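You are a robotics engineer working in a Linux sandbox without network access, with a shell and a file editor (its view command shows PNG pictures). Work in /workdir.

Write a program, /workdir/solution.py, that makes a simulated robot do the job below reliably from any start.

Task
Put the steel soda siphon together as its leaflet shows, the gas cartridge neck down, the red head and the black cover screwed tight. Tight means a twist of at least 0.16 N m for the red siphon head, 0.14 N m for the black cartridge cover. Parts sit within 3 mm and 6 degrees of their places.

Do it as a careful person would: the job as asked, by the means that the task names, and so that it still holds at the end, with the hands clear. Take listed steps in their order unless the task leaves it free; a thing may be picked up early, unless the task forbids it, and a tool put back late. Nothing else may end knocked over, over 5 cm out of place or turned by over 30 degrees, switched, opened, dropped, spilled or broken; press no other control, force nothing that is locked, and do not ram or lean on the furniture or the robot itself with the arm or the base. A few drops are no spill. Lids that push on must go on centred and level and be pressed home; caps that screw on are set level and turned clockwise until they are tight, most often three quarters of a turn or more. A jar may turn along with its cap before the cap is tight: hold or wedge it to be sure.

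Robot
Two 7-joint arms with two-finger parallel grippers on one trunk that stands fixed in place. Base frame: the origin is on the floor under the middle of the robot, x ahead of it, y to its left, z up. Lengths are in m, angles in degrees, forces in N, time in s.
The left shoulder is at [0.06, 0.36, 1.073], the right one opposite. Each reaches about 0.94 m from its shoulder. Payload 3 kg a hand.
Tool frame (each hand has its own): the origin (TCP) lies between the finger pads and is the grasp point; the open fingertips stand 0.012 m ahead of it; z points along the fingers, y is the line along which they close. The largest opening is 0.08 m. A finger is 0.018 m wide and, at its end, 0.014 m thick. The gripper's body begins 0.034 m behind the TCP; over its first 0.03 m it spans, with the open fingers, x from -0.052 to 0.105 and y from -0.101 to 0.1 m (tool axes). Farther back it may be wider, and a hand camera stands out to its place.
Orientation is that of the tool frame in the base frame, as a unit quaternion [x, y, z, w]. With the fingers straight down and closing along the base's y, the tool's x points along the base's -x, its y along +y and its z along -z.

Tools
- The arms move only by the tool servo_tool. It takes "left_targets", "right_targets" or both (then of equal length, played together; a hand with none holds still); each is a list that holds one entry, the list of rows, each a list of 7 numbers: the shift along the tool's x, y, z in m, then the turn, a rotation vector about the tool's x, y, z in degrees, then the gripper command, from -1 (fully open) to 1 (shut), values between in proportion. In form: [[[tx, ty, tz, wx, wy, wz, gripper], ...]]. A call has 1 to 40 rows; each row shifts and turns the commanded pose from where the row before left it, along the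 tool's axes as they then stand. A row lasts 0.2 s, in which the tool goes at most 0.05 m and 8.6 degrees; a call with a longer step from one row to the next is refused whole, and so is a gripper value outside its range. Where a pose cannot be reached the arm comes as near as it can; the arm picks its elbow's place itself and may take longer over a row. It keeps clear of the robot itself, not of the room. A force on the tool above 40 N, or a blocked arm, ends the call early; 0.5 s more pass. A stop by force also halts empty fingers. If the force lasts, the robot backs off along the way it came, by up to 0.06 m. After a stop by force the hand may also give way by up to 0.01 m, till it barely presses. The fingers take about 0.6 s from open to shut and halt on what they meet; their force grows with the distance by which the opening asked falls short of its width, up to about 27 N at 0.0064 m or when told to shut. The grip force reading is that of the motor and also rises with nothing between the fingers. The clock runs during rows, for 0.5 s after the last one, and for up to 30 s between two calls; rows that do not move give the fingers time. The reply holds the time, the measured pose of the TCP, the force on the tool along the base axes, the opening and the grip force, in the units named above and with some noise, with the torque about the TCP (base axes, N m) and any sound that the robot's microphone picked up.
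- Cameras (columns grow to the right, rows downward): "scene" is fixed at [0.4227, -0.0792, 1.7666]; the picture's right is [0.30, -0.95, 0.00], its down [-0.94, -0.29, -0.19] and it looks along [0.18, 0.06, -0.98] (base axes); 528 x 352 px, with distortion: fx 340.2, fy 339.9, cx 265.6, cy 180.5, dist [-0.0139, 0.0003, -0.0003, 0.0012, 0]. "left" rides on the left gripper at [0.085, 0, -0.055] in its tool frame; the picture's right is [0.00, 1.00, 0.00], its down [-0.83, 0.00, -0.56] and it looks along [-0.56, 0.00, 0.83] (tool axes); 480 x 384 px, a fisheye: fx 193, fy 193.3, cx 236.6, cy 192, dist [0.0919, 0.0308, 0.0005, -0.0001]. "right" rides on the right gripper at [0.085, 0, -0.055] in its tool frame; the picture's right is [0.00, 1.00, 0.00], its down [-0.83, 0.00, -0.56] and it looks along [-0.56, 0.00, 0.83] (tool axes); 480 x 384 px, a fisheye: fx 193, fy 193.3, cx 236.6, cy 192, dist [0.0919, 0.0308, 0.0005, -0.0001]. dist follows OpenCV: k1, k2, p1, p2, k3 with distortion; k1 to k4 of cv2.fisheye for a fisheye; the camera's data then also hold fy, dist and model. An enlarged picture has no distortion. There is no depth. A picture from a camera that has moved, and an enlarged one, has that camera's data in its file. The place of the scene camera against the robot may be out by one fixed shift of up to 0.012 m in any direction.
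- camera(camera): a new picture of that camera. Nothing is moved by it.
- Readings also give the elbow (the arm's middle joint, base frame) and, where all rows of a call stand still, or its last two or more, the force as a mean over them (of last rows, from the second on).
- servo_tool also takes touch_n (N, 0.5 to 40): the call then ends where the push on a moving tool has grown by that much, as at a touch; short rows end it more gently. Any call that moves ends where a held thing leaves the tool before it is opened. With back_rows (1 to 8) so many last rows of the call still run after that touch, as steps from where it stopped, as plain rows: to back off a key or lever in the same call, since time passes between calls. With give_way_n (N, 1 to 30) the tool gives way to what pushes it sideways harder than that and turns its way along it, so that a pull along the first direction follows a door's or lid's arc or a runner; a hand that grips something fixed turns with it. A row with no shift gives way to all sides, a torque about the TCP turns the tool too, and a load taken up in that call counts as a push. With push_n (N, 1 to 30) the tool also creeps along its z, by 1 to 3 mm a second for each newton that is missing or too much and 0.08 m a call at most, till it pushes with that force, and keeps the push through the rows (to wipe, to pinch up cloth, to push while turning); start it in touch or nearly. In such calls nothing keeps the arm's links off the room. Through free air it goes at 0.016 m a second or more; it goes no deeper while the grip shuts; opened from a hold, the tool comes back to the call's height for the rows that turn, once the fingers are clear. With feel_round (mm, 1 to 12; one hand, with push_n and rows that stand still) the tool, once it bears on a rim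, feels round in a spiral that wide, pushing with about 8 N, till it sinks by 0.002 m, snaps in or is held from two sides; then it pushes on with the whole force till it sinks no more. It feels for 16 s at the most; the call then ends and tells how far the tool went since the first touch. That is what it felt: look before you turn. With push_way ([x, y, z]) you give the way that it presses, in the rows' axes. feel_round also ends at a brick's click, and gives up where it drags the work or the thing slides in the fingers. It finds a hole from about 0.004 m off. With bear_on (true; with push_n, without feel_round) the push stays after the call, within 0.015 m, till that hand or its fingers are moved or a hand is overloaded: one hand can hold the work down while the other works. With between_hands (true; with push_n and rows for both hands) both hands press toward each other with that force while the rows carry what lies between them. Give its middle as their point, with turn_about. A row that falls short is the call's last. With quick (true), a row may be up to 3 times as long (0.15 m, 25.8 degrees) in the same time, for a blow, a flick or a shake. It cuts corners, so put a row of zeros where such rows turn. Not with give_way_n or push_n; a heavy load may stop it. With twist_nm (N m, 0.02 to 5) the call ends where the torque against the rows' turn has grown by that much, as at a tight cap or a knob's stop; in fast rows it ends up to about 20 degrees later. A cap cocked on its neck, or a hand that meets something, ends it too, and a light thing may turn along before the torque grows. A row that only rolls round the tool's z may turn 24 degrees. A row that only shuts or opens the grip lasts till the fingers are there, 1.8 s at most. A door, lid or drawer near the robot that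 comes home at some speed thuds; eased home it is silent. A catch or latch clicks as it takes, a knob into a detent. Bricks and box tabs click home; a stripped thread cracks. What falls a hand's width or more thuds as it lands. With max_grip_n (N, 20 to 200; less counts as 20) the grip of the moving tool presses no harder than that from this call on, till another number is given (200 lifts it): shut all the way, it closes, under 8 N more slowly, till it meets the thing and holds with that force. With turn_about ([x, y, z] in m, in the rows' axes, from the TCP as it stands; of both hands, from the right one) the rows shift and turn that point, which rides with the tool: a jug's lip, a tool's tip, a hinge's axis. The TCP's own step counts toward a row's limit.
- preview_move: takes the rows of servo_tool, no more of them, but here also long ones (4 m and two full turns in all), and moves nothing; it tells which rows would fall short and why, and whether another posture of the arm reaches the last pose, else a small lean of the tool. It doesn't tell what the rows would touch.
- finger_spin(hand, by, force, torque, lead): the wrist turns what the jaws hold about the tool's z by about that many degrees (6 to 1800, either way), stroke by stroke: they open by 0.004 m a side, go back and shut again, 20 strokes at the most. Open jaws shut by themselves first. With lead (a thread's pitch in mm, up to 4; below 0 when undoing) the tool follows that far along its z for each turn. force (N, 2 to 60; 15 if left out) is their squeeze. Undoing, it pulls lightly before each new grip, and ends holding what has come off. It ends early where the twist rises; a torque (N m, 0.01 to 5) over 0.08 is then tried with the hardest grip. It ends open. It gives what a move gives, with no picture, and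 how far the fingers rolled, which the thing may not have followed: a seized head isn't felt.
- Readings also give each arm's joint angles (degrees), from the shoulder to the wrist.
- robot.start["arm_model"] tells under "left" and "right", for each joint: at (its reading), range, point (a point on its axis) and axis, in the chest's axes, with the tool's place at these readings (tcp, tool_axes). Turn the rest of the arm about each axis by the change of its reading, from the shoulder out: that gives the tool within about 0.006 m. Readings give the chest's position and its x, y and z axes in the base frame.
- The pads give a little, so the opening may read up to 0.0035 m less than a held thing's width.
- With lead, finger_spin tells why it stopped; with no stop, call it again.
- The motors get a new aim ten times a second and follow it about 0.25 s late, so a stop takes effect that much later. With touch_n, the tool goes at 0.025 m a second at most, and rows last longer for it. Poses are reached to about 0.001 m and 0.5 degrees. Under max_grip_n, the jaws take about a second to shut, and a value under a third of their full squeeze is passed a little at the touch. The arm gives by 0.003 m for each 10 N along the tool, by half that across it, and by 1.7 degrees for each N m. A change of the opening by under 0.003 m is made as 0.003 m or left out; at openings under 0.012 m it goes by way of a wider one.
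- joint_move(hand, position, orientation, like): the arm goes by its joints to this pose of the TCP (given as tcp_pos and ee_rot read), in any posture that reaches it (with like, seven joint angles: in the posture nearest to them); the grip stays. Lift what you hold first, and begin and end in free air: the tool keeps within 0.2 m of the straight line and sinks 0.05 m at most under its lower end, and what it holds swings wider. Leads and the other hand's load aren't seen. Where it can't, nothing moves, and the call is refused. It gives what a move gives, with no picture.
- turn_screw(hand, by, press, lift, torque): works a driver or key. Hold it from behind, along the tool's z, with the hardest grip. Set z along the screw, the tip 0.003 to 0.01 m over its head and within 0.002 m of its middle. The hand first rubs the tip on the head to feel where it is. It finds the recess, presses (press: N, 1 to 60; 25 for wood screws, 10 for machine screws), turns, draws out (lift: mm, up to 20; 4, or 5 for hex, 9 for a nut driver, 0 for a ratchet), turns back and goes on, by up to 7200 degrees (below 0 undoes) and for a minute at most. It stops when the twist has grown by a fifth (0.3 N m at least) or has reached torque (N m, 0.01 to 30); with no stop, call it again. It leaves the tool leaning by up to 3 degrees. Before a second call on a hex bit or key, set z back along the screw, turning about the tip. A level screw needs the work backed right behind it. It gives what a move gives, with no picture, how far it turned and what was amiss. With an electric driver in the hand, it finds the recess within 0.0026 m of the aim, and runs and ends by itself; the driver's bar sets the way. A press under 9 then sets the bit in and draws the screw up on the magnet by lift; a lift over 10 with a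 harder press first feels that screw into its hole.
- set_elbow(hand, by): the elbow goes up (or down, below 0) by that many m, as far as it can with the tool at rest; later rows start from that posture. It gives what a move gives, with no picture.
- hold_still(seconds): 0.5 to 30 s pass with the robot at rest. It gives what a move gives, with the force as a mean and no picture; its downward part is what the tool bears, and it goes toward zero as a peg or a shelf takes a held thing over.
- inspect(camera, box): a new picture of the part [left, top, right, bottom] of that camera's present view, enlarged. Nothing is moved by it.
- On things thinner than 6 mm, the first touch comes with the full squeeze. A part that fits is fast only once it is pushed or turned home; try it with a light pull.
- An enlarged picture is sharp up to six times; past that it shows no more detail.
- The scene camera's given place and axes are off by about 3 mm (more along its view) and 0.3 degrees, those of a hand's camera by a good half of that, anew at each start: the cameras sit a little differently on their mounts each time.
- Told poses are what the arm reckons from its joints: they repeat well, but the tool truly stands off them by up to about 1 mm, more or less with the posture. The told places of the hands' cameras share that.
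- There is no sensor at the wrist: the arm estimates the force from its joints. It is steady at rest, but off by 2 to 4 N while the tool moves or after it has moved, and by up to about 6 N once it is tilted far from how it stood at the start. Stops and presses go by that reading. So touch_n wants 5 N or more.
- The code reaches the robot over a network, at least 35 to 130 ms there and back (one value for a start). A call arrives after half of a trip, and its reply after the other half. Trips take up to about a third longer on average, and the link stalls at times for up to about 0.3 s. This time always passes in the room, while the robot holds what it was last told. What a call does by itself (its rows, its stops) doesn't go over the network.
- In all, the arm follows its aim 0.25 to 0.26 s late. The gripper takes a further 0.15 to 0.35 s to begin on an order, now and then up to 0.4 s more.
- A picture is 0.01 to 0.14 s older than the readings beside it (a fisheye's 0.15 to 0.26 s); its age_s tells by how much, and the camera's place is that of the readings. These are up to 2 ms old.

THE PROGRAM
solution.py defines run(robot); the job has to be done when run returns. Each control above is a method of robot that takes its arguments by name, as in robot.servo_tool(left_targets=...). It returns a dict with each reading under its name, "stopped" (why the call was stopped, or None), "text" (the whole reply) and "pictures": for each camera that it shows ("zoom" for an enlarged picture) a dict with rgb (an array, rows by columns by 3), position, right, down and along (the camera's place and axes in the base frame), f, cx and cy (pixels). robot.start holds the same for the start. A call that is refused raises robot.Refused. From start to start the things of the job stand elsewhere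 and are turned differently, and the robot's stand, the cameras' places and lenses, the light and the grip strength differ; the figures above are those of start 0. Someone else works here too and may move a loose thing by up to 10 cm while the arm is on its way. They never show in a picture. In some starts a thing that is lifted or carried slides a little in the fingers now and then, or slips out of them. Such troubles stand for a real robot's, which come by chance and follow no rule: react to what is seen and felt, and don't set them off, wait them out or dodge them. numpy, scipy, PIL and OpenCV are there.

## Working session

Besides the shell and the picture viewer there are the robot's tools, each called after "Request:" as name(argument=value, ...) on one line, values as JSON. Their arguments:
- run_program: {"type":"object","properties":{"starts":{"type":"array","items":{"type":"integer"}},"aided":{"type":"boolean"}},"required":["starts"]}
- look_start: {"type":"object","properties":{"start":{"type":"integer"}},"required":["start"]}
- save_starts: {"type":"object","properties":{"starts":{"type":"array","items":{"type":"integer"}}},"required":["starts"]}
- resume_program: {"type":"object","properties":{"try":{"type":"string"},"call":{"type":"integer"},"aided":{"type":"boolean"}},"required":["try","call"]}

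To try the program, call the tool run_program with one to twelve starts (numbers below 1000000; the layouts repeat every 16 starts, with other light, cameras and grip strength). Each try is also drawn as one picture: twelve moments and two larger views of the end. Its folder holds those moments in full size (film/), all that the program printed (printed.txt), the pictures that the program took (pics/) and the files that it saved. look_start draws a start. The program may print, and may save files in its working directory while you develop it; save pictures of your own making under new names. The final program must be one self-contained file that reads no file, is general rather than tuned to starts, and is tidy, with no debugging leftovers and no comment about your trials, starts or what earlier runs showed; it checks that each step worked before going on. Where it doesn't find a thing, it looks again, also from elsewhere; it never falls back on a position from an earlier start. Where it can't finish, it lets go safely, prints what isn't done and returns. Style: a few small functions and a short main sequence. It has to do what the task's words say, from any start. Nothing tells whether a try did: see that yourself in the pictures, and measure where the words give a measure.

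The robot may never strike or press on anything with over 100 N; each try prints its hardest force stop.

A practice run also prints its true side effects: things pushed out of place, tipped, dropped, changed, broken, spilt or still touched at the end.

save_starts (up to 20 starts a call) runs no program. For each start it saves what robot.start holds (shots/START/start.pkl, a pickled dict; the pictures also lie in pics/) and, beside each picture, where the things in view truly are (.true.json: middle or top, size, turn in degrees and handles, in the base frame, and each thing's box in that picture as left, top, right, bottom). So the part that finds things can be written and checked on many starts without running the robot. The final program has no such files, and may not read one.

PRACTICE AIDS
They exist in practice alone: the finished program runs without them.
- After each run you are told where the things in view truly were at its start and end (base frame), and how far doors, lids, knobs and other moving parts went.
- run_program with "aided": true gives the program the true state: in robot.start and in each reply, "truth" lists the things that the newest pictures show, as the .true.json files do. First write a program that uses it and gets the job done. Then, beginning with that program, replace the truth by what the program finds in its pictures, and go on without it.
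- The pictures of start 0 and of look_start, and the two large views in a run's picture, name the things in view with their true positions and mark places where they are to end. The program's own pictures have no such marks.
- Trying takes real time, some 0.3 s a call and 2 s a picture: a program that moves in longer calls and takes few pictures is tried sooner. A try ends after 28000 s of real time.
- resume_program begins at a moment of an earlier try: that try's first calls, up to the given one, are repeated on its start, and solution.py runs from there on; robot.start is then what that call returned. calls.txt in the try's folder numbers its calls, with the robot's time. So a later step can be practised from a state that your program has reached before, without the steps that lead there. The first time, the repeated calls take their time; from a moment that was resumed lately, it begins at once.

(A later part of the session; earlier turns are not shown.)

```bash
cd /workdir && ls && wc -l src/*.py dev/*.py && cat src/a_geom.py src/b_parts.py
```

```text
dev
pics
runs
shots
solution.py
src
start0
   55 src/a_geom.py
   76 src/b_parts.py
  112 src/c_see.py
  150 src/d_arm.py
   90 src/e_move.py
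  192 src/g_job.py
   60 dev/aided.py
   55 dev/base0.py
   15 dev/common.py
   40 dev/exp1.py
   28 dev/exp2.py
   29 dev/exp3.py
   17 dev/exp4.py
    9 dev/fake.py
   10 dev/m1.py
   23 dev/m2.py
   18 dev/m3.py
   12 dev/mont.py
   24 dev/r1.py
   44 dev/r10.py
    7 dev/r2.py
   27 dev/r3.py
   20 dev/r4.py
   26 dev/r5.py
   15 dev/r6.py
   18 dev/r7.py
   11 dev/r8.py
   19 dev/r9.py
   41 dev/refine.py
    5 dev/showfits.py
   13 dev/t1.py
   11 dev/t10.py
   10 dev/t11.py
   10 dev/t12.py
   12 dev/t13.py
   16 dev/t14.py
   38 dev/t2.py
    9 dev/t3.py
   14 dev/t4.py
   14 dev/t5.py
    6 dev/t6.py
   21 dev/t7.py
   16 dev/t8.py
    6 dev/t9.py
   26 dev/tools.py
   20 dev/vis.py
 1490 total
"""Puts the steel soda siphon together in the order of its leaflet."""
import itertools
from collections import namedtuple

import cv2
import numpy as np
from scipy.spatial.transform import Rotation

X, Y, UP = np.eye(3)
TABLE = 0.74


class Trouble(Exception):
    """A step that did not work."""


# ---------------------------------------------------------------- geometry

def unit(v):
    return v / np.maximum(np.linalg.norm(v, axis=-1, keepdims=True), 1e-12)


def heading(degrees):
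    return turn(UP, degrees)[:3, 0]


def angle(a, b):
    return np.degrees(np.arccos(np.clip(unit(a) @ unit(b), -1, 1)))


def shift(*xyz):
    pose = np.eye(4)
    pose[:3, 3] = np.ravel(xyz)
    return pose


def turn(axis, degrees):
    pose = np.eye(4)
    pose[:3, :3] = Rotation.from_rotvec(degrees * np.asarray(axis), degrees=True).as_matrix()
    return pose


def frame(origin, z, x=(0.8, 0.5, 0.3)):
    """The pose at origin with this z axis and its x axis as near to x as can be."""
    pose = shift(origin)
    y = unit(np.cross(z, x))
    pose[:3, :3] = np.column_stack([np.cross(y, unit(z)), y, unit(z)])
    return pose


def apply(pose, points):
    return points @ np.swapaxes(pose[..., :3, :3], -1, -2) + pose[..., None, :3, 3]


inverse = np.linalg.inv

# ---------------------------------------------------------------- the parts

class Part:
    """A round part. Its frame has the origin in the middle of its lower end, z up its axis."""

    def __init__(self, name, colour, profile, seat=0, floor=0, width=0, tight=0.0):
        self.name, self.colour = name, colour
        self.seat = seat / 1000      # height of its place over the flask's foot
        self.floor = floor / 1000    # the fingers stay above this height on the part
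        self.width = width / 1000    # what the jaws then hold
        self.tight = tight           # the twist that it is screwed on with
        self.profile = np.reshape(profile, (-1, 2)) / 1000   # (radius, height), anticlockwise round the section
        self.radius, self.length = self.profile.max(0)
        walls = [(max(r0, r1), z1) for (r0, z0), (r1, z1) in zip(self.profile, self.profile[1:]) if z1 > z0]
        self.hull = [(r, z) for r, z in walls if not any(wide >= r and high > z for wide, high in walls)]
        section = cv2.fillPoly(np.zeros((1700, 420), np.uint8), [np.int32(self.profile * 1e4).round() + 5], 1)
        section[:, :7] = section[:, 7:8]
        self.section = cv2.erode(section, np.ones((5, 5), np.uint8)) > 0

    def contains(self, points):
        column = np.clip(np.hypot(points[..., 0], points[..., 1]) * 1e4 + 5.5, 0, 419).astype(int)
        return self.section[np.clip(points[..., 2] * 1e4 + 5.5, 0, 1699).astype(int), column]

    def edges(self, eye, spacing):
        """Points on the rims and outlines that face the eye, and the way each edge runs."""
        runs = np.roll(self.profile, -1, 0) - self.profile
        normals = unit(runs[:, ::-1] * [1, -1])
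        far, bearing = np.hypot(*eye[:2]), np.arctan2(eye[1], eye[0])
        found = []
        for (r, z), (dr, dz), normal, before in zip(self.profile, runs, normals, np.roll(normals, 1, 0)):
            a = np.linspace(0, 2 * np.pi, int(2 * np.pi * r / spacing), endpoint=False)
            front = np.stack([far * np.cos(a - bearing) - r, 0 * a + eye[2] - z], 1) @ np.stack([normal, before], 1) > 0
            a = a[front.any(1) if normal @ before < 0.8 else front[:, 0] != front[:, 1]]
            found.append(np.stack([r * np.cos(a), r * np.sin(a), z + 0 * a, -np.sin(a), np.cos(a), 0 * a], 1))
            if dz > 0 and abs(graze := (r - normal[1] * (eye[2] - z) / normal[0]) / far) < 1:
                for a in bearing + np.arccos(graze) * np.array([-1, 1]):
                    start, run = np.array([[r], [dr]]) * [np.cos(a), np.sin(a), 0] + np.outer([z, dz], UP)
                    shares = np.arange(spacing / 2, np.hypot(dr, dz), spacing) / np.hypot(dr, dz)
                    found.append(np.array([[*start + s * run, *unit(run)] for s in shares]).reshape(-1, 6))
        return np.hsplit(np.vstack(found), 2)


FLASK = Part("flask", "black", [40, 0, 40, 10, 30.2, 17, 30.2, 99.4, 30.3, 99.4, 30.3, 105.2, 30.2, 105.2,
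                                30.2, 127.4, 26.6, 139, 15.5, 149, 15.5, 164, 14.5, 165, 12, 165, 10.9, 164, 10.9, 1],
             floor=150, width=31)
SLEEVE = Part("white sleeve", "white", [7.3, 0, 8.8, 0, 10.4, 4, 10.4, 40, 14.8, 40, 14.8, 48, 8.9, 48, 7.3, 46],
              seat=125, floor=41.5, width=29.5)
TUBE = Part("blue riser tube", "blue", [0, 0, 3.4, 0, 3.4, 113, 6.6, 119, 6.6, 125, 14.8, 125, 14.8, 128, 6.5, 128,
                                        6.5, 137.5, 5, 139, 0, 139], seat=48, floor=129.5, width=13)
GASKET = Part("gasket", "black", [8.1, 0, 14.8, 0, 14.8, 8, 8.1, 8, 7, 7, 7, 1], seat=176, floor=1.5, width=29.5)
HEAD = Part("red head", "red", [17.6, 0, 21, 0, 21, 39, 17.4, 42, 12.3, 42, 12.3, 63, 10.9, 64, 10.9, 42, 0, 42,
                                0, 31, 16.2, 31, 16.2, 1.4], seat=153, floor=44.5, width=24.5, tight=0.16)
HEAD.hull.append((0.05, 0.039))   # the spout and the lever
VALVE = Part("brass valve", "brass", [0, 0, 7.5, 0, 8.9, 1.6, 8.9, 32, 6.9, 32, 4.7, 28, 4.7, 16, 0, 16],
             seat=195, floor=23.5, width=18)
CARTRIDGE = Part("gas cartridge", "steel", [0, 0, 3, 0, 4.1, 1, 4.1, 17, 8.9, 28, 8.9, 57, 3, 66, 0, 66],
                 seat=207.5, floor=38, width=18)
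COVER = Part("black cover", "black", [13.8, 0, 16, 0, 16, 68, 15, 73.6, 7.7, 78, 0, 78, 0, 73, 12.6, 73, 12.6, 1.3],
             seat=205, floor=48, width=32, tight=0.14)
ONTO = {SLEEVE: FLASK, TUBE: SLEEVE, GASKET: TUBE, HEAD: FLASK, VALVE: HEAD, CARTRIDGE: VALVE, COVER: HEAD}
ORDER = list(ONTO)


class Fingers:
    """The sharp edges of the wide open fingers, in the tool's frame."""
    length = 0.02
    LINES = np.array([[9, 49.1, -4.5, 9, 49.1, 7.5], [9, 54.2, -4.5, 9, 54.2, 7.5], [9, 41.5, 9.5, 9, 48, 9.5],
                      [9, 41, -5.4, 9, 47, -5.4], [-9, 41, -5.4, -9, 47, -5.4]]) / 1000

    def contains(self, points):
        return np.zeros(points.shape[:-1], bool)

    def edges(self, eye, spacing):
        starts, ends = np.hsplit(np.vstack([self.LINES, self.LINES * [1, -1, 1, 1, -1, 1]]), 2)
        return np.linspace(starts, ends, 12).reshape(-1, 3), np.tile(unit(ends - starts), (12, 1))
```

```bash
cd /workdir && cat src/c_see.py src/d_arm.py
```

```text
# ---------------------------------------------------------------- seeing

Thing = namedtuple("Thing", "part pose")
Block = namedtuple("Block", "pose half radius")   # a box, widened by radius round its z axis
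CAMERA = frame((0.085, 0, -0.055), (-0.562, 0, 0.827), Y)   # in the tool's frame


class View:
    """A picture of a hand's camera, which sits off its told place by offset; the fingers stood gap apart."""

    def __init__(self, picture, offset=(0, 0, 0), gap=None):
        self.lens, self.rgb = picture, picture["rgb"].astype(np.float32)
        self.tool = frame(picture["position"], np.array(picture["along"]), picture["right"]) @ inverse(CAMERA)
        self.pose = self.tool @ shift(offset) @ CAMERA
        self.eye = self.pose[:3, 3]
        self.shade = [] if gap is None else [Block(self.tool @ shift(0, 0, -0.073), (0.023, 0.104, 0.04), 0)] + [
            Block(self.tool @ shift(0, side * (gap / 2 + y), z), half, 0) for side in (1, -1)
            for y, z, half in ((0.007, 0.003, (0.0095, 0.0075, 0.009)), (0.025, -0.02, (0.011, 0.017, 0.015)))]

    def project(self, points):
        x, y, z = np.moveaxis((points - self.eye) @ self.pose[:3, :3], -1, 0)
        if self.lens.get("model") == "fisheye":
            off = np.hypot(x, y) + 1e-9
            a = np.arctan2(off, z)
            scale = a * np.polyval([*self.lens["dist"][::-1], 1], a * a) / off
        else:
            scale = 1 / np.maximum(z, 1e-6)
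        return np.stack([self.lens["cx"] + self.lens["f"] * scale * x,
                         self.lens["cy"] + self.lens.get("fy", self.lens["f"]) * scale * y], -1)

    def hidden(self, points, things):
        """Which points lie outside the picture, or behind the hand or one of the things."""
        pixels = self.project(points)
        out = ((pixels < 4) | (pixels > np.array(self.rgb.shape[1::-1]) - 5)).any(1)
        rays = self.eye - points
        near = points[:, None] + unit(rays)[:, None] * np.geomspace(0.0005, 0.2, 90)[:, None]
        for part, pose in things:
            out |= part.contains(apply(inverse(pose), near)).any(1)
        for block in self.shade:
            start, way = apply(inverse(block.pose), points), rays @ block.pose[:3, :3] + 1e-12
            ends = (np.multiply.outer([-1, 1], block.half)[:, None] - start) / way
            out |= np.maximum(ends.min(0).max(1), 0) < np.minimum(ends.max(0).min(1), 1)
        return out


def sample(image, pixels):
    maps = pixels.astype(np.float32).reshape(len(pixels), -1, 2)
    return cv2.remap(image, maps, None, cv2.INTER_LINEAR).reshape(*pixels.shape[:-1], -1)


def edge_scan(view, thing, solids, pivot, reach):
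    """Edge strength across each visible edge of the thing, and how a small move about the pivot shifts that edge."""
    part, pose = thing
    points, runs = part.edges(apply(inverse(pose), view.eye[None])[0], 0.0012)
    points, runs = apply(pose, points), runs @ pose[:3, :3].T
    seen = ~view.hidden(points, solids)
    points, runs = points[seen], runs[seen]
    if not seen.any():
        return np.zeros((0, 2 * SCAN + 1)), np.zeros((0, 6))
    pixels = view.project(points)
    along = unit(view.project(points + 1e-5 * runs) - pixels)
    across = along[:, ::-1] * [1, -1]
    step = max(0.6, reach * view.lens["f"] / np.linalg.norm(points[0] - view.eye) / SCAN)
    image = cv2.GaussianBlur(np.sqrt(view.rgb + 10), None, max(0.9, 0.7 * step))
    grid = (pixels[:, None, None] + across[:, None, None] * step * np.arange(-SCAN - 2, SCAN + 3)[:, None, None]
            + along[:, None, None] * np.linspace(-3, 3, 5)[:, None])
    strips = sample(image, grid).mean(2)
    slope = np.linalg.norm(strips[:, 2:] - strips[:, :-2], axis=2) / min(step, 1.5)
    peaks = (slope[:, 1:-1] >= slope[:, :-2]) & (slope[:, 1:-1] > slope[:, 2:])
    peaks &= ((grid[:, 2:-2, 2] > 3) & (grid[:, 2:-2, 2] < np.array(view.rgb.shape[1::-1]) - 4)).all(-1)
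    axes = pivot[:3, :3].T
    moves = [*axes[:, None], *np.cross(axes[:, None], points - pivot[:3, 3])]
    shifts = np.stack([np.sum((view.project(points + 1e-5 * m) - pixels) * across, 1) for m in moves], 1)
    return peaks * slope[:, 1:-1] ** 2 / (slope[:, 1:-1] ** 2 + EDGE ** 2), shifts / (1e-5 * step)


SCAN, EDGE = 36, 0.25


def fit(view, things, pivot, doubt, others=()):
    """Moves things as one about the pivot frame, by about doubt (mm and degrees), till their edges meet the picture's.

    Returns the things and the share of their edges that the picture bears out.
    """
    doubt = np.array(doubt) * np.repeat([0.001, np.pi / 180], 3)
    moved, rng = np.zeros(6), np.random.default_rng(0)
    offsets = np.arange(-SCAN, SCAN + 1.0)
    reach = 2.5 * doubt[:3].max() + doubt[3:].max() * things[0].part.length
    for narrow, starts in ((1, 150), (0.4, 40), (0.12, 1), (0, 1)):
        scans = [edge_scan(view, thing, [*things, *others], pivot, narrow * reach) for thing in things]
        edges, shifts = (np.vstack(arrays) for arrays in zip(*scans))
        if len(edges) < 25:
            return things, 0.0
        shifts = shifts * doubt
        moves = rng.normal(size=(starts, 6)) * narrow * (np.arange(starts) > 0)[:, None]
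        for blur in (5, 3, 2, 1.3)[2 * (starts == 1):]:
            kernel = np.exp(-0.5 * ((offsets[:, None] - offsets) / blur) ** 2)
            mass, moment = edges @ kernel, (edges * offsets) @ kernel
            for _ in range(5):
                at = np.arange(len(edges)), np.clip(moves @ shifts.T + SCAN + 0.5, 0, 2 * SCAN).astype(int)
                weight = np.minimum(mass[at], 1) / (4 * blur ** 2)
                normal = np.einsum("kn,ni,nj->kij", weight, shifts, shifts, optimize=True) + np.eye(6)
                pull = (weight * moment[at] / (mass[at] + 1e-9)) @ shifts - moved
                moves = np.linalg.solve(normal, pull[..., None])[..., 0]
        support = np.minimum(mass[at], 1).mean(1)
        best = np.argmax(support - 0.004 * np.sum((moves + moved) ** 2, 1))
        moved += moves[best]
        step = moves[best] * doubt
        change = pivot @ shift(step[:3]) @ turn(step[3:], 180 / np.pi) @ inverse(pivot)
        things, pivot = [Thing(part, change @ pose) for part, pose in things], pivot @ shift(step[:3])
    return things, support[best]

# ---------------------------------------------------------------- collisions and reach

def hull(things):
    return [Block(pose @ shift(0, 0, z / 2), (0, 0, z / 2), r) for part, pose in things for r, z in part.hull]


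def distance(block, points):
    local = np.abs((points - block.pose[:3, 3]) @ block.pose[:3, :3]) - block.half
    side = np.hypot(np.maximum(local[..., 0], 0), np.maximum(local[..., 1], 0)) - block.radius
    return np.hypot(np.maximum(side, 0), np.maximum(local[..., 2], 0))


def clearances(room, spheres):
    """For each set of spheres (x, y, z, r), the least gap to each block of the room."""
    return np.stack([(distance(b, spheres[..., :3]) - spheres[..., 3]).min(-1) for b in room], -1)


def carried(pose, spheres):
    centres = apply(pose, spheres[:, :3])
    return np.concatenate([centres, np.broadcast_to(spheres[:, 3:], centres[..., :1].shape)], -1)


def fill(low, high, radius, margin=0.0):
    """Spheres that fill a box given in mm."""
    ticks = [np.linspace(a + radius, b - radius, int((b - a) / (1.6 * radius) + 0.8)) for a, b in zip(low, high)]
    return np.array([[*p, radius + margin] for p in itertools.product(*ticks)]) / 1000


PALM = np.vstack([fill((-22, -103, -112), (22, 103, -34), 13, 3),
                  fill((-52, -17, -84), (-28, 17, -44), 10, 4),
                  fill((72, -19, -86), (112, 19, -47), 13, 4),
                  fill((22, -12, -100), (80, 12, -68), 12, 4),
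                  fill((-30, -100, -160), (30, 100, -105), 27, 4)])
FINGER = np.vstack([fill((-9, 0, -5), (9, 15, 12.5), 3.6), fill((-11, 10, -34), (11, 27, -5), 7)])


def hand_spheres(gap):
    finger = FINGER + [0, gap / 2, 0, 0]
    return np.vstack([PALM, finger, finger * [1, -1, 1, 1]])


def load_spheres(thing):
    return np.vstack([carried(thing.pose, np.array([[0, 0, h, r] for h in np.linspace(0.3 * r, z - 0.3 * r, int(z / r) + 1)]))
                      for r, z in thing.part.hull])


class Chain:
    """The kinematics of one arm, for many postures at once."""
    REST = np.array([25, 15, 0, 100, 0, 70, -45])
    SEEDS = np.array([[25, 20, 0, 90, roll, 70, spin] for roll in (0, 100, -100) for spin in (-150, -45, 60)], float)

    def __init__(self, model, chest):
        self.at, self.axes = np.array(model["at"]), unit(np.array(model["axis"]))
        self.points = np.array(model["point"]) + chest
        self.low, self.high = np.array(model["range"]).T
        self.tool = frame(model["tcp"] + chest, *np.array(model["tool_axes"])[[2, 0]])
        self.inward = -np.sign(self.points[0, 1])

    def links(self, q):
        """The joints' points and axes and the tool's pose for each row of joint angles."""
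        pose, points, axes = np.tile(np.eye(4), (len(q), 1, 1)), [], []
        for point, axis, turned in zip(self.points, self.axes, np.radians(q - self.at).T[..., None, None]):
            skew = np.cross(np.eye(3), axis)
            points.append(pose[:, :3, :3] @ point + pose[:, :3, 3])
            axes.append(pose[:, :3, :3] @ axis)
            pose[:, :3, :3] = pose[:, :3, :3] @ (np.eye(3) + np.sin(turned) * skew + (1 - np.cos(turned)) * skew @ skew)
            pose[:, :3, 3] = points[-1] - pose[:, :3, :3] @ point
        return np.stack(points, 1), np.stack(axes, 1), pose @ self.tool

    def spheres(self, q):
        """Spheres round the elbow, the forearm and the wrist."""
        points, axes, tool = self.links(q)
        wrist, side = points[:, 5], self.inward * axes[:, 5]
        back = axes[:, 4] * np.sign(np.sum(axes[:, 4] * (points[:, 3] - wrist), 1, keepdims=True))
        spheres = [(wrist + b * back + s * side, r) for b, s, r in (
            (0, 0, .06), (0, .075, .062), (.06, .085, .048), (.12, .08, .048), (.18, .04, .068), (.25, 0, .072), (.32, 0, .075))]
        spheres += [(tool[:, :3, 3] - z * tool[:, :3, 2], .054) for z in (.145, .19, .25)]
        spheres += [((wrist + tool[:, :3, 3] - .19 * tool[:, :3, 2]) / 2, .06), (points[:, 3], .11)]
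        return np.stack([np.column_stack([c, np.full(len(q), r)]) for c, r in spheres], 1)

    def solve(self, goals, q, rounds, ease=0.0):
        """Joint angles near q for the goal poses, and which of them are reached."""
        for left in range(rounds, -1, -1):
            points, axes, tool = self.links(q)
            twist = Rotation.from_matrix(goals[:, :3, :3] @ np.swapaxes(tool[:, :3, :3], 1, 2)).as_rotvec()
            miss = np.hstack([goals[:, :3, 3] - tool[:, :3, 3], 0.25 * twist])[..., None]
            if not left:
                return q, np.linalg.norm(miss, axis=(1, 2)) < 0.001
            moves = np.concatenate([np.cross(axes, tool[:, None, :3, 3] - points), 0.25 * axes], 2)
            jacobian = np.swapaxes(moves, 1, 2)
            away = np.exp((self.low - q) / 15) - np.exp((q - self.high) / 15) + (self.REST - q) / 400
            drift = ease * (left > 5) * away[..., None]
            step = drift + moves @ np.linalg.solve(jacobian @ moves + 3e-4 * np.eye(6), miss - jacobian @ drift)
            step = np.degrees(step[..., 0])
            q = np.clip(q + step / np.maximum(1, np.abs(step).max(1, keepdims=True) / 25), self.low + 5, self.high - 5)

    def strain(self, q):
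        """How near postures come to a joint's end, a stretched arm or a straight wrist."""
        ends = np.exp((self.low - q) / 10) + np.exp((q - self.high) / 10)
        return (3 * ends.sum(-1) + 2 * np.exp((27 - q[..., 3]) / 10) + 2 * np.exp(-(q[..., 5] / 18) ** 2)
                + 0.2 * np.mean(((q - self.REST) / 60) ** 2, -1))

    def follow(self, ways, hand, room):
        """For each way (a row of tool poses): the best joint angles along it, and their cost."""
        def crowding(spheres):
            gaps = clearances(room, spheres)
            return np.where(gaps > 0, np.exp(-np.maximum(gaps, 0) / 0.01), np.inf).sum(-1)

        cost = crowding(carried(ways, hand)).max(1)
        which = np.repeat(np.flatnonzero(cost < np.inf), len(self.SEEDS))
        best, paths = np.full(len(ways), np.inf), np.zeros((*ways.shape[:2], 7))
        if len(which):
            q, good = self.solve(ways[which, 0], np.resize(self.SEEDS, (len(which), 7)), 30, 0.4)
            which, path = which[good], q[good, None]
        for k in range(1, ways.shape[1]):
            if len(which):
                q, good = self.solve(ways[which, k], path[:, -1], 6)
                good &= np.abs(q - path[:, -1]).max(1) < 35
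                which, path = which[good], np.concatenate([path, q[:, None]], 1)[good]
        if len(which):
            more = crowding(self.spheres(path.reshape(-1, 7))).reshape(path.shape[:2]) + self.strain(path)
            for way, total, angles in zip(which, cost[which] + more.max(1), path):
                if total < best[way]:
                    best[way], paths[way] = total, angles
        return paths, best

    def route(self, start, goal, hand, room):
        """Postures to pass from start to goal, joined by clear straight lines in joint space."""
        def gaps(q):
            return clearances(room, np.concatenate([carried(self.links(q)[2], hand), self.spheres(q)], 1))

        def clear(a, b):
            q = np.linspace(a, b, int(np.abs(a - b).max() / 2.5) + 3)
            wanted = np.minimum(at_ends, 0) - 0.003 + 0.0005 * np.abs(q[:, None] - ends).max(2, keepdims=True)
            return (gaps(q) > np.minimum(wanted.min(1), 0.02)).all()

        def raised(q, by):
            pose = self.links(q[None])[2]
            return self.solve(shift(by * (UP + 0.4 * unit(self.points[0] - pose[0, :3, 3]))) @ pose, q[None], 12)[0][0]

        ends = np.array([start, goal])
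        at_ends = gaps(ends)
        for up, down in sorted(itertools.product((0, 0.06, 0.12, 0.2, 0.3), repeat=2), key=sum):
            a, b = raised(start, up), raised(goal, down)
            for via in ([a, b], [a, raised((a + b) / 2, 0.15), b], [a, np.append(self.REST[:6] - [0, 35, 0, 0, 0, 0], b[6]), b]):
                stops = [start, *via, goal]
                if all(map(clear, stops, stops[1:])):
                    return [q for p, q in zip(stops, stops[1:]) if np.abs(p - q).max() > 0.5]
        raise Trouble("no clear way for the arm")
```

```bash
cd /workdir && cat src/e_move.py src/g_job.py
```

```text
# ---------------------------------------------------------------- one arm

class Arm:
    """One arm with its hand and camera."""

    def __init__(self, robot, name):
        self.robot, self.name = robot, name
        self.chain = Chain(robot.start["arm_model"][name], np.array(robot.start["chest position"]))
        self.lens = View(robot.start["pictures"][name])
        self.grip, self.held, self.offset = -1.0, None, np.zeros(3)   # held: a thing in the tool's frame
        self.read(robot.start)
        rest = frame((0.42, -0.44 * self.chain.inward, 1.14), -UP, -X)
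        self.rest = self.chain.solve(rest[None], self.q[None], 30, 0.4)[0][0]

    def read(self, reply):
        self.pose = shift(reply[self.name + "_tcp_pos"])
        self.pose[:3, :3] = Rotation.from_quat(reply[self.name + "_ee_rot"]).as_matrix()
        self.q = np.array(reply[self.name + "_joint angles"])
        self.gap, self.stopped = reply[self.name + "_finger_gap"], reply["stopped"]
        self.reply = reply  #DEV
        return reply

    def spheres(self):
        return np.vstack([hand_spheres(self.gap)] + ([load_spheres(self.held)] if self.held else []))

    def blocks(self, q):
        """This arm in posture q, as an obstacle to the other."""
        hand = Block(self.chain.links(q[None])[2][0] @ shift(0, 0, -0.06), (0, 0, 0.075), 0.115)
        return [hand] + [Block(shift(s[:3]), (0, 0, s[3]), s[3]) for s in self.chain.spheres(q[None])[0]]

    def servo(self, rows, **options):
        rows = [[*map(float, row), self.grip] for row in rows]
        for first in range(0, len(rows), 40):
            reply = self.read(self.robot.servo_tool(**{self.name + "_targets": [rows[first:first + 40]]}, **options))
            if self.stopped:
                break
        return reply

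    def move(self, *goals, speed=0.1, **options):
        """Goes through the goal poses in straight lines."""
        rows = []
        for start, goal in zip((self.pose, *goals), goals):
            step = inverse(start) @ goal
            twist = Rotation.from_matrix(step[:3, :3]).as_rotvec(degrees=True)
            n = int(max(np.linalg.norm(step[:3, 3]) / (0.2 * speed), np.linalg.norm(twist) / 7)) + 1
            rows += [[*step[:3, 3] @ turn(twist, k / n)[:3, :3] / n, *twist / n] for k in range(n)]
        self.servo(rows, **options)
        if self.stopped and not options:
            raise Trouble(self.stopped)

    def jaws(self, gap, **options):
        self.grip = float(np.clip(1 - gap / 0.04, -1, 1))
        self.servo([[0] * 6], **options)

    def travel(self, q, room):
        """Goes by the joints to the posture q, round everything in the room."""
        stops = [self.q, *self.chain.route(self.q, q, self.spheres(), room)]
        for a, b in zip(stops, stops[1:]):
            legs = np.linspace(a, b, int(np.abs(b - a).max() / 60) + 2)
            for start, end in zip(legs, legs[1:]):
                poses = self.chain.links(np.linspace(start, end, 13)[1:])[2]
                try:
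                    self.read(self.robot.joint_move(
                        hand=self.name, position=poses[-1, :3, 3].tolist(), like=end.tolist(),
                        orientation=Rotation.from_matrix(poses[-1, :3, :3]).as_quat().tolist()))
                except self.robot.Refused:
                    print("REFUSED", start.round(), end.round(), poses[-1, :3, 3])  #DEV
                    self.move(*poses)
                if self.stopped:
                    raise Trouble(self.stopped)

    def look(self, points, margin=0.012):
        """An enlarged picture of the points and what is near them."""
        self.read(self.robot.hold_still(seconds=0.5))
        near = points[:, None] + margin * np.vstack([np.eye(3), -np.eye(3)])
        pixels = self.lens.project(apply(self.lens.tool @ inverse(self.pose), near.reshape(-1, 3)))
        middle = np.clip((pixels.min(0) + pixels.max(0)) / 2, 30, (450, 354))
        half = np.clip(np.ptp(pixels, axis=0).max() / 2, 25, 125)
        box = np.clip([middle - half, middle + half], 0, (480, 384)).astype(int).ravel().tolist()
        return View(self.robot.inspect(camera=self.name, box=box)["pictures"]["zoom"], self.offset, self.gap)

    def calibrate(self):
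        """Finds how the camera sits on the hand from a picture of the open fingers."""
        view = self.look(apply(self.pose, Fingers().edges(None, None)[0]), 0.005)
        view.shade = []
        (fingers,), support = fit(view, [Thing(Fingers(), view.tool)], view.tool, (2, 2, 2, 0.01, 0.01, 0.01))
        self.offset -= (inverse(view.tool) @ fingers.pose)[:3, 3]
        print("calibrated", self.name, self.offset * 1000, round(support, 2))  #DEV


# ---------------------------------------------------------------- planning

BACK = 0.06                                 # how far before a grasp the hand stops to look
WRIST = np.array([[0, 0, -0.25, 0.075]])
SPINS = np.array([turn(UP, degrees) for degrees in range(0, 360, 15)])


def opening(part):
    return part.width + 0.018


def grasp(part, lean):
    """The tool's pose in the part's frame, when it leans that far from the part's axis."""
    half_pad = 0.009 * np.abs(heading(lean)).sum()
    return shift(0, 0, part.floor + half_pad) @ turn(Y, 180 - lean) @ shift(0, 0, -0.0035)


def lifted(poses, spheres, ceiling):
    """The tool poses, raised till hand and wrist are clear above the ceiling."""
    balls = carried(poses, np.vstack([spheres, WRIST]))
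    out = poses.copy()
    out[..., 2, 3] += np.maximum(ceiling + 0.025 - (balls[..., 2] - balls[..., 3]).min(-1), 0)
    return out


def visits(poses, held, ceiling):
    """For each grasp pose: the way that the empty hand comes down to it and that the loaded hand goes up."""
    hand, hover = hand_spheres(opening(held.part)), poses @ shift(0, 0, -BACK)
    empty, loaded = lifted(hover, hand, ceiling), lifted(poses, np.vstack([hand, load_spheres(held)]), ceiling)
    return np.stack([empty, (empty + hover) / 2, hover, poses, (poses + loaded) / 2, loaded], 1)


def best_visit(arm, poses, held, room, ceiling, loaded_first=False):
    """The cost, the way and the first posture of the best visit to one of these grasp poses."""
    ways = visits(poses, held, ceiling)[:, ::-1 if loaded_first else 1]
    paths, costs = arm.chain.follow(ways, hand_spheres(opening(held.part)), room)
    costs += 0.6 * (1 + poses[:, 2, 2])
    best = costs.argmin()
    return costs[best], ways[best], paths[best, 0]


def outline(things):
    return np.vstack([apply(pose, np.array([[x * r, y * r, z] for r, top in part.hull[:1] + [(part.radius, part.length)]
                                            for x, y in ((1, 0), (0, 1), (-1, 0), (0, -1)) for z in (0, top)]))
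                      for part, pose in things])


def middle(thing):
    return apply(thing.pose, np.array([[0, 0, thing.part.length / 2]]))[0]


# ---------------------------------------------------------------- the job

class Job:
    def __init__(self, robot):
        self.robot = robot
        self.arms = [Arm(robot, "left"), Arm(robot, "right")]
        self.loose, self.stack, self.fixtures = {}, [], []

    def things(self, but=None):
        return self.stack + [thing for part, thing in self.loose.items() if part is not but]

    def ceiling(self):
        return max([0.91] + [outline([thing])[:, 2].max() for thing in self.things()])

    def room(self, arm, but=None):
        other = self.arms[arm is self.arms[0]]
        return self.fixtures + hull(self.things(but)) + other.blocks(other.rest)

    def seat(self, part):
        return self.stack[0].pose @ shift(0, 0, part.seat)

    def rise(self, arm):
        high = lifted(arm.pose, arm.spheres(), self.ceiling())
        if high[2, 3] - arm.pose[2, 3] > 0.01:
            arm.move(high, speed=0.08)

    def travel(self, arm, q):
        """Takes the arm up and over everything on the table to the posture q."""
        other = self.arms[arm is self.arms[0]]
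        self.rise(arm)
        layer = Block(shift(0.9, 0, 0), (0.44, 0.6, self.ceiling() - 0.01), 0)
        arm.travel(q, self.fixtures + [layer] + other.blocks(other.q))

    def park(self, *arms):
        for arm in arms:
            if np.abs(arm.q - arm.rest).max() > 12:
                self.travel(arm, arm.rest)

    def use(self, arm, q):
        self.park(self.arms[arm is self.arms[0]])
        self.travel(arm, q)

    def plan(self, thing, goal):
        """The arm, its grasp and its way to the thing, such that it can also set the thing at the goal."""
        options = []
        for arm, lean in itertools.product(self.arms, range(-105, 106, 15)):
            held, room = Thing(thing.part, inverse(grasp(thing.part, lean))), self.room(arm, thing.part)
            cost, way, q = best_visit(arm, thing.pose @ SPINS @ inverse(held.pose), held, room, self.ceiling())
            if cost < min([np.inf] + [option[0] for option in options]):
                cost += best_visit(arm, goal @ SPINS @ inverse(held.pose), held, room, self.ceiling(), True)[0]
                options.append((cost, arm, held, way, q))
        cost, *best = min(options, key=lambda option: option[0], default=[np.inf])
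        if cost == np.inf:
            raise Trouble("no way to take it")
        print("plan", thing.part.name, best[0].name, "lean", round(angle(best[1].pose[:3, 2], -UP)), "cost", round(cost, 2))  #DEV
        return best

    def pick(self, part):
        thing = self.loose[part]
        arm, held, way, q = self.plan(thing, self.seat(part))
        self.use(arm, q)
        arm.jaws(opening(part))
        arm.move(way[2], speed=0.08)
        view = arm.look(outline([thing]))
        tilts = (0.5, 0.5, 0.01) if abs(thing.pose[2, 2]) > 0.7 else (0.5, 0.5, 6)
        (seen,), support = fit(view, [thing], shift(middle(thing)), (4, 4, 0.7, *tilts), self.things(part))
        if support < 0.3:
            raise Trouble("it is not where it was")
        pose = arm.pose @ inverse(view.tool) @ seen.pose @ inverse(thing.pose) @ way[3]
        pose[2, 3] = way[3][2, 3]
        arm.move(pose @ shift(0, 0, -0.035), pose, speed=0.025, touch_n=8)
        print("  at grasp", (arm.pose - pose)[:3, 3] * 1000, arm.stopped)  #DEV
        arm.jaws(part.width - 0.0017 if part is GASKET else 0)   # the rubber has to stay round
        print("  gap", arm.gap, arm.reply[arm.name + "_gripper_force"])  #DEV
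        arm.held = held
        del self.loose[part]
        arm.move(shift(0.02 * UP) @ arm.pose, speed=0.04)
        self.rise(arm)
        return arm

    def see_load(self, arm):
        thing = Thing(arm.held.part, arm.pose @ arm.held.pose)
        view = arm.look(outline([thing]), 0.006)
        (seen,), support = fit(view, [Thing(thing.part, view.tool @ arm.held.pose)], view.tool, (2.5, 0.4, 2.5, 1, 4, 1))
        if support < 0.3:
            raise Trouble("it does not sit in the hand as it should")
        arm.held = Thing(thing.part, inverse(view.tool) @ seen.pose)

    def top(self):
        return max(part.seat + part.length for part, pose in self.stack)

    def see_mounted(self, arm, part, doubt):
        """Looks where a part of the siphon sits, and returns that place in the arm's own reckoning."""
        index = [thing.part for thing in self.stack].index(part)
        thing = self.stack[index]
        low = 0 if doubt > 2 else max(part.length - 0.025, 0)
        view = arm.look(apply(thing.pose, np.outer([low, part.length], UP)), min(part.radius, 0.025) + 0.003 * doubt)
        others = self.stack[:index] + self.stack[index + 1:]
        others += [Thing(arm.held.part, view.tool @ arm.held.pose)] if arm.held else []
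        (seen,), support = fit(view, [thing], shift(middle(thing)), (doubt, doubt, 0.7, 0.01, 0.01, 0.01), others)
        if support < 0.35:
            raise Trouble(f"the {part.name} is not where it should be")
        moved = seen.pose @ inverse(thing.pose)
        self.stack[index:] = [Thing(p, moved @ pose) for p, pose in self.stack[index:]]
        return arm.pose @ inverse(view.tool) @ seen.pose

    def aligned(self, arm, goal):
        """The tool pose nearest to the present one that has the held part's axis and lower end at the goal."""
        now = arm.pose @ arm.held.pose
        return frame(goal[:3, 3], goal[:3, 2], now[:3, 0]) @ inverse(arm.held.pose)

    def place(self, arm):
        part = arm.held.part
        self.see_load(arm)
        cost, way, q = best_visit(arm, self.seat(part) @ SPINS @ inverse(arm.held.pose), arm.held, self.room(arm),
                                  self.ceiling(), True)
        if cost == np.inf:
            raise Trouble("no way to its place")
        self.travel(arm, q)
        self.see_mounted(arm, FLASK, 4)
        above = shift(0, 0, self.top() - part.seat + 0.012)
        arm.move(self.aligned(arm, self.seat(part) @ above), speed=0.05)
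        self.see_load(arm)
        goal = self.see_mounted(arm, ONTO[part], 1.5) @ shift(0, 0, part.seat - ONTO[part].seat)
        pose = self.aligned(arm, goal)
        checkpoint(self, "above " + part.name)  #DEV
        print("  correction", (above @ pose - arm.pose)[:3, 3] * 1000, round(angle(pose[:3, 2], arm.pose[:3, 2]), 1))  #DEV
        for height in np.linspace(above[2, 3] - 0.005, -0.004, int(above[2, 3] / 0.06) + 2):
            arm.move(shift(height * UP) @ pose, speed=0.02, touch_n=7)
            print("   ", (arm.pose - shift(height * UP) @ pose)[:3, 3] * 1000)  #DEV
            if arm.stopped:
                break
        print("  seated", (arm.pose - pose)[:3, 3] * 1000, bool(arm.stopped), arm.reply[arm.name + "_force"])  #DEV
        arm.jaws(opening(part))
        arm.held = None
        self.stack.append(Thing(part, goal))
        arm.move(arm.pose @ shift(0, 0, -BACK), speed=0.05)
        checkpoint(self, "set " + part.name)  #DEV
        self.see_mounted(arm, part, 1.5)
```

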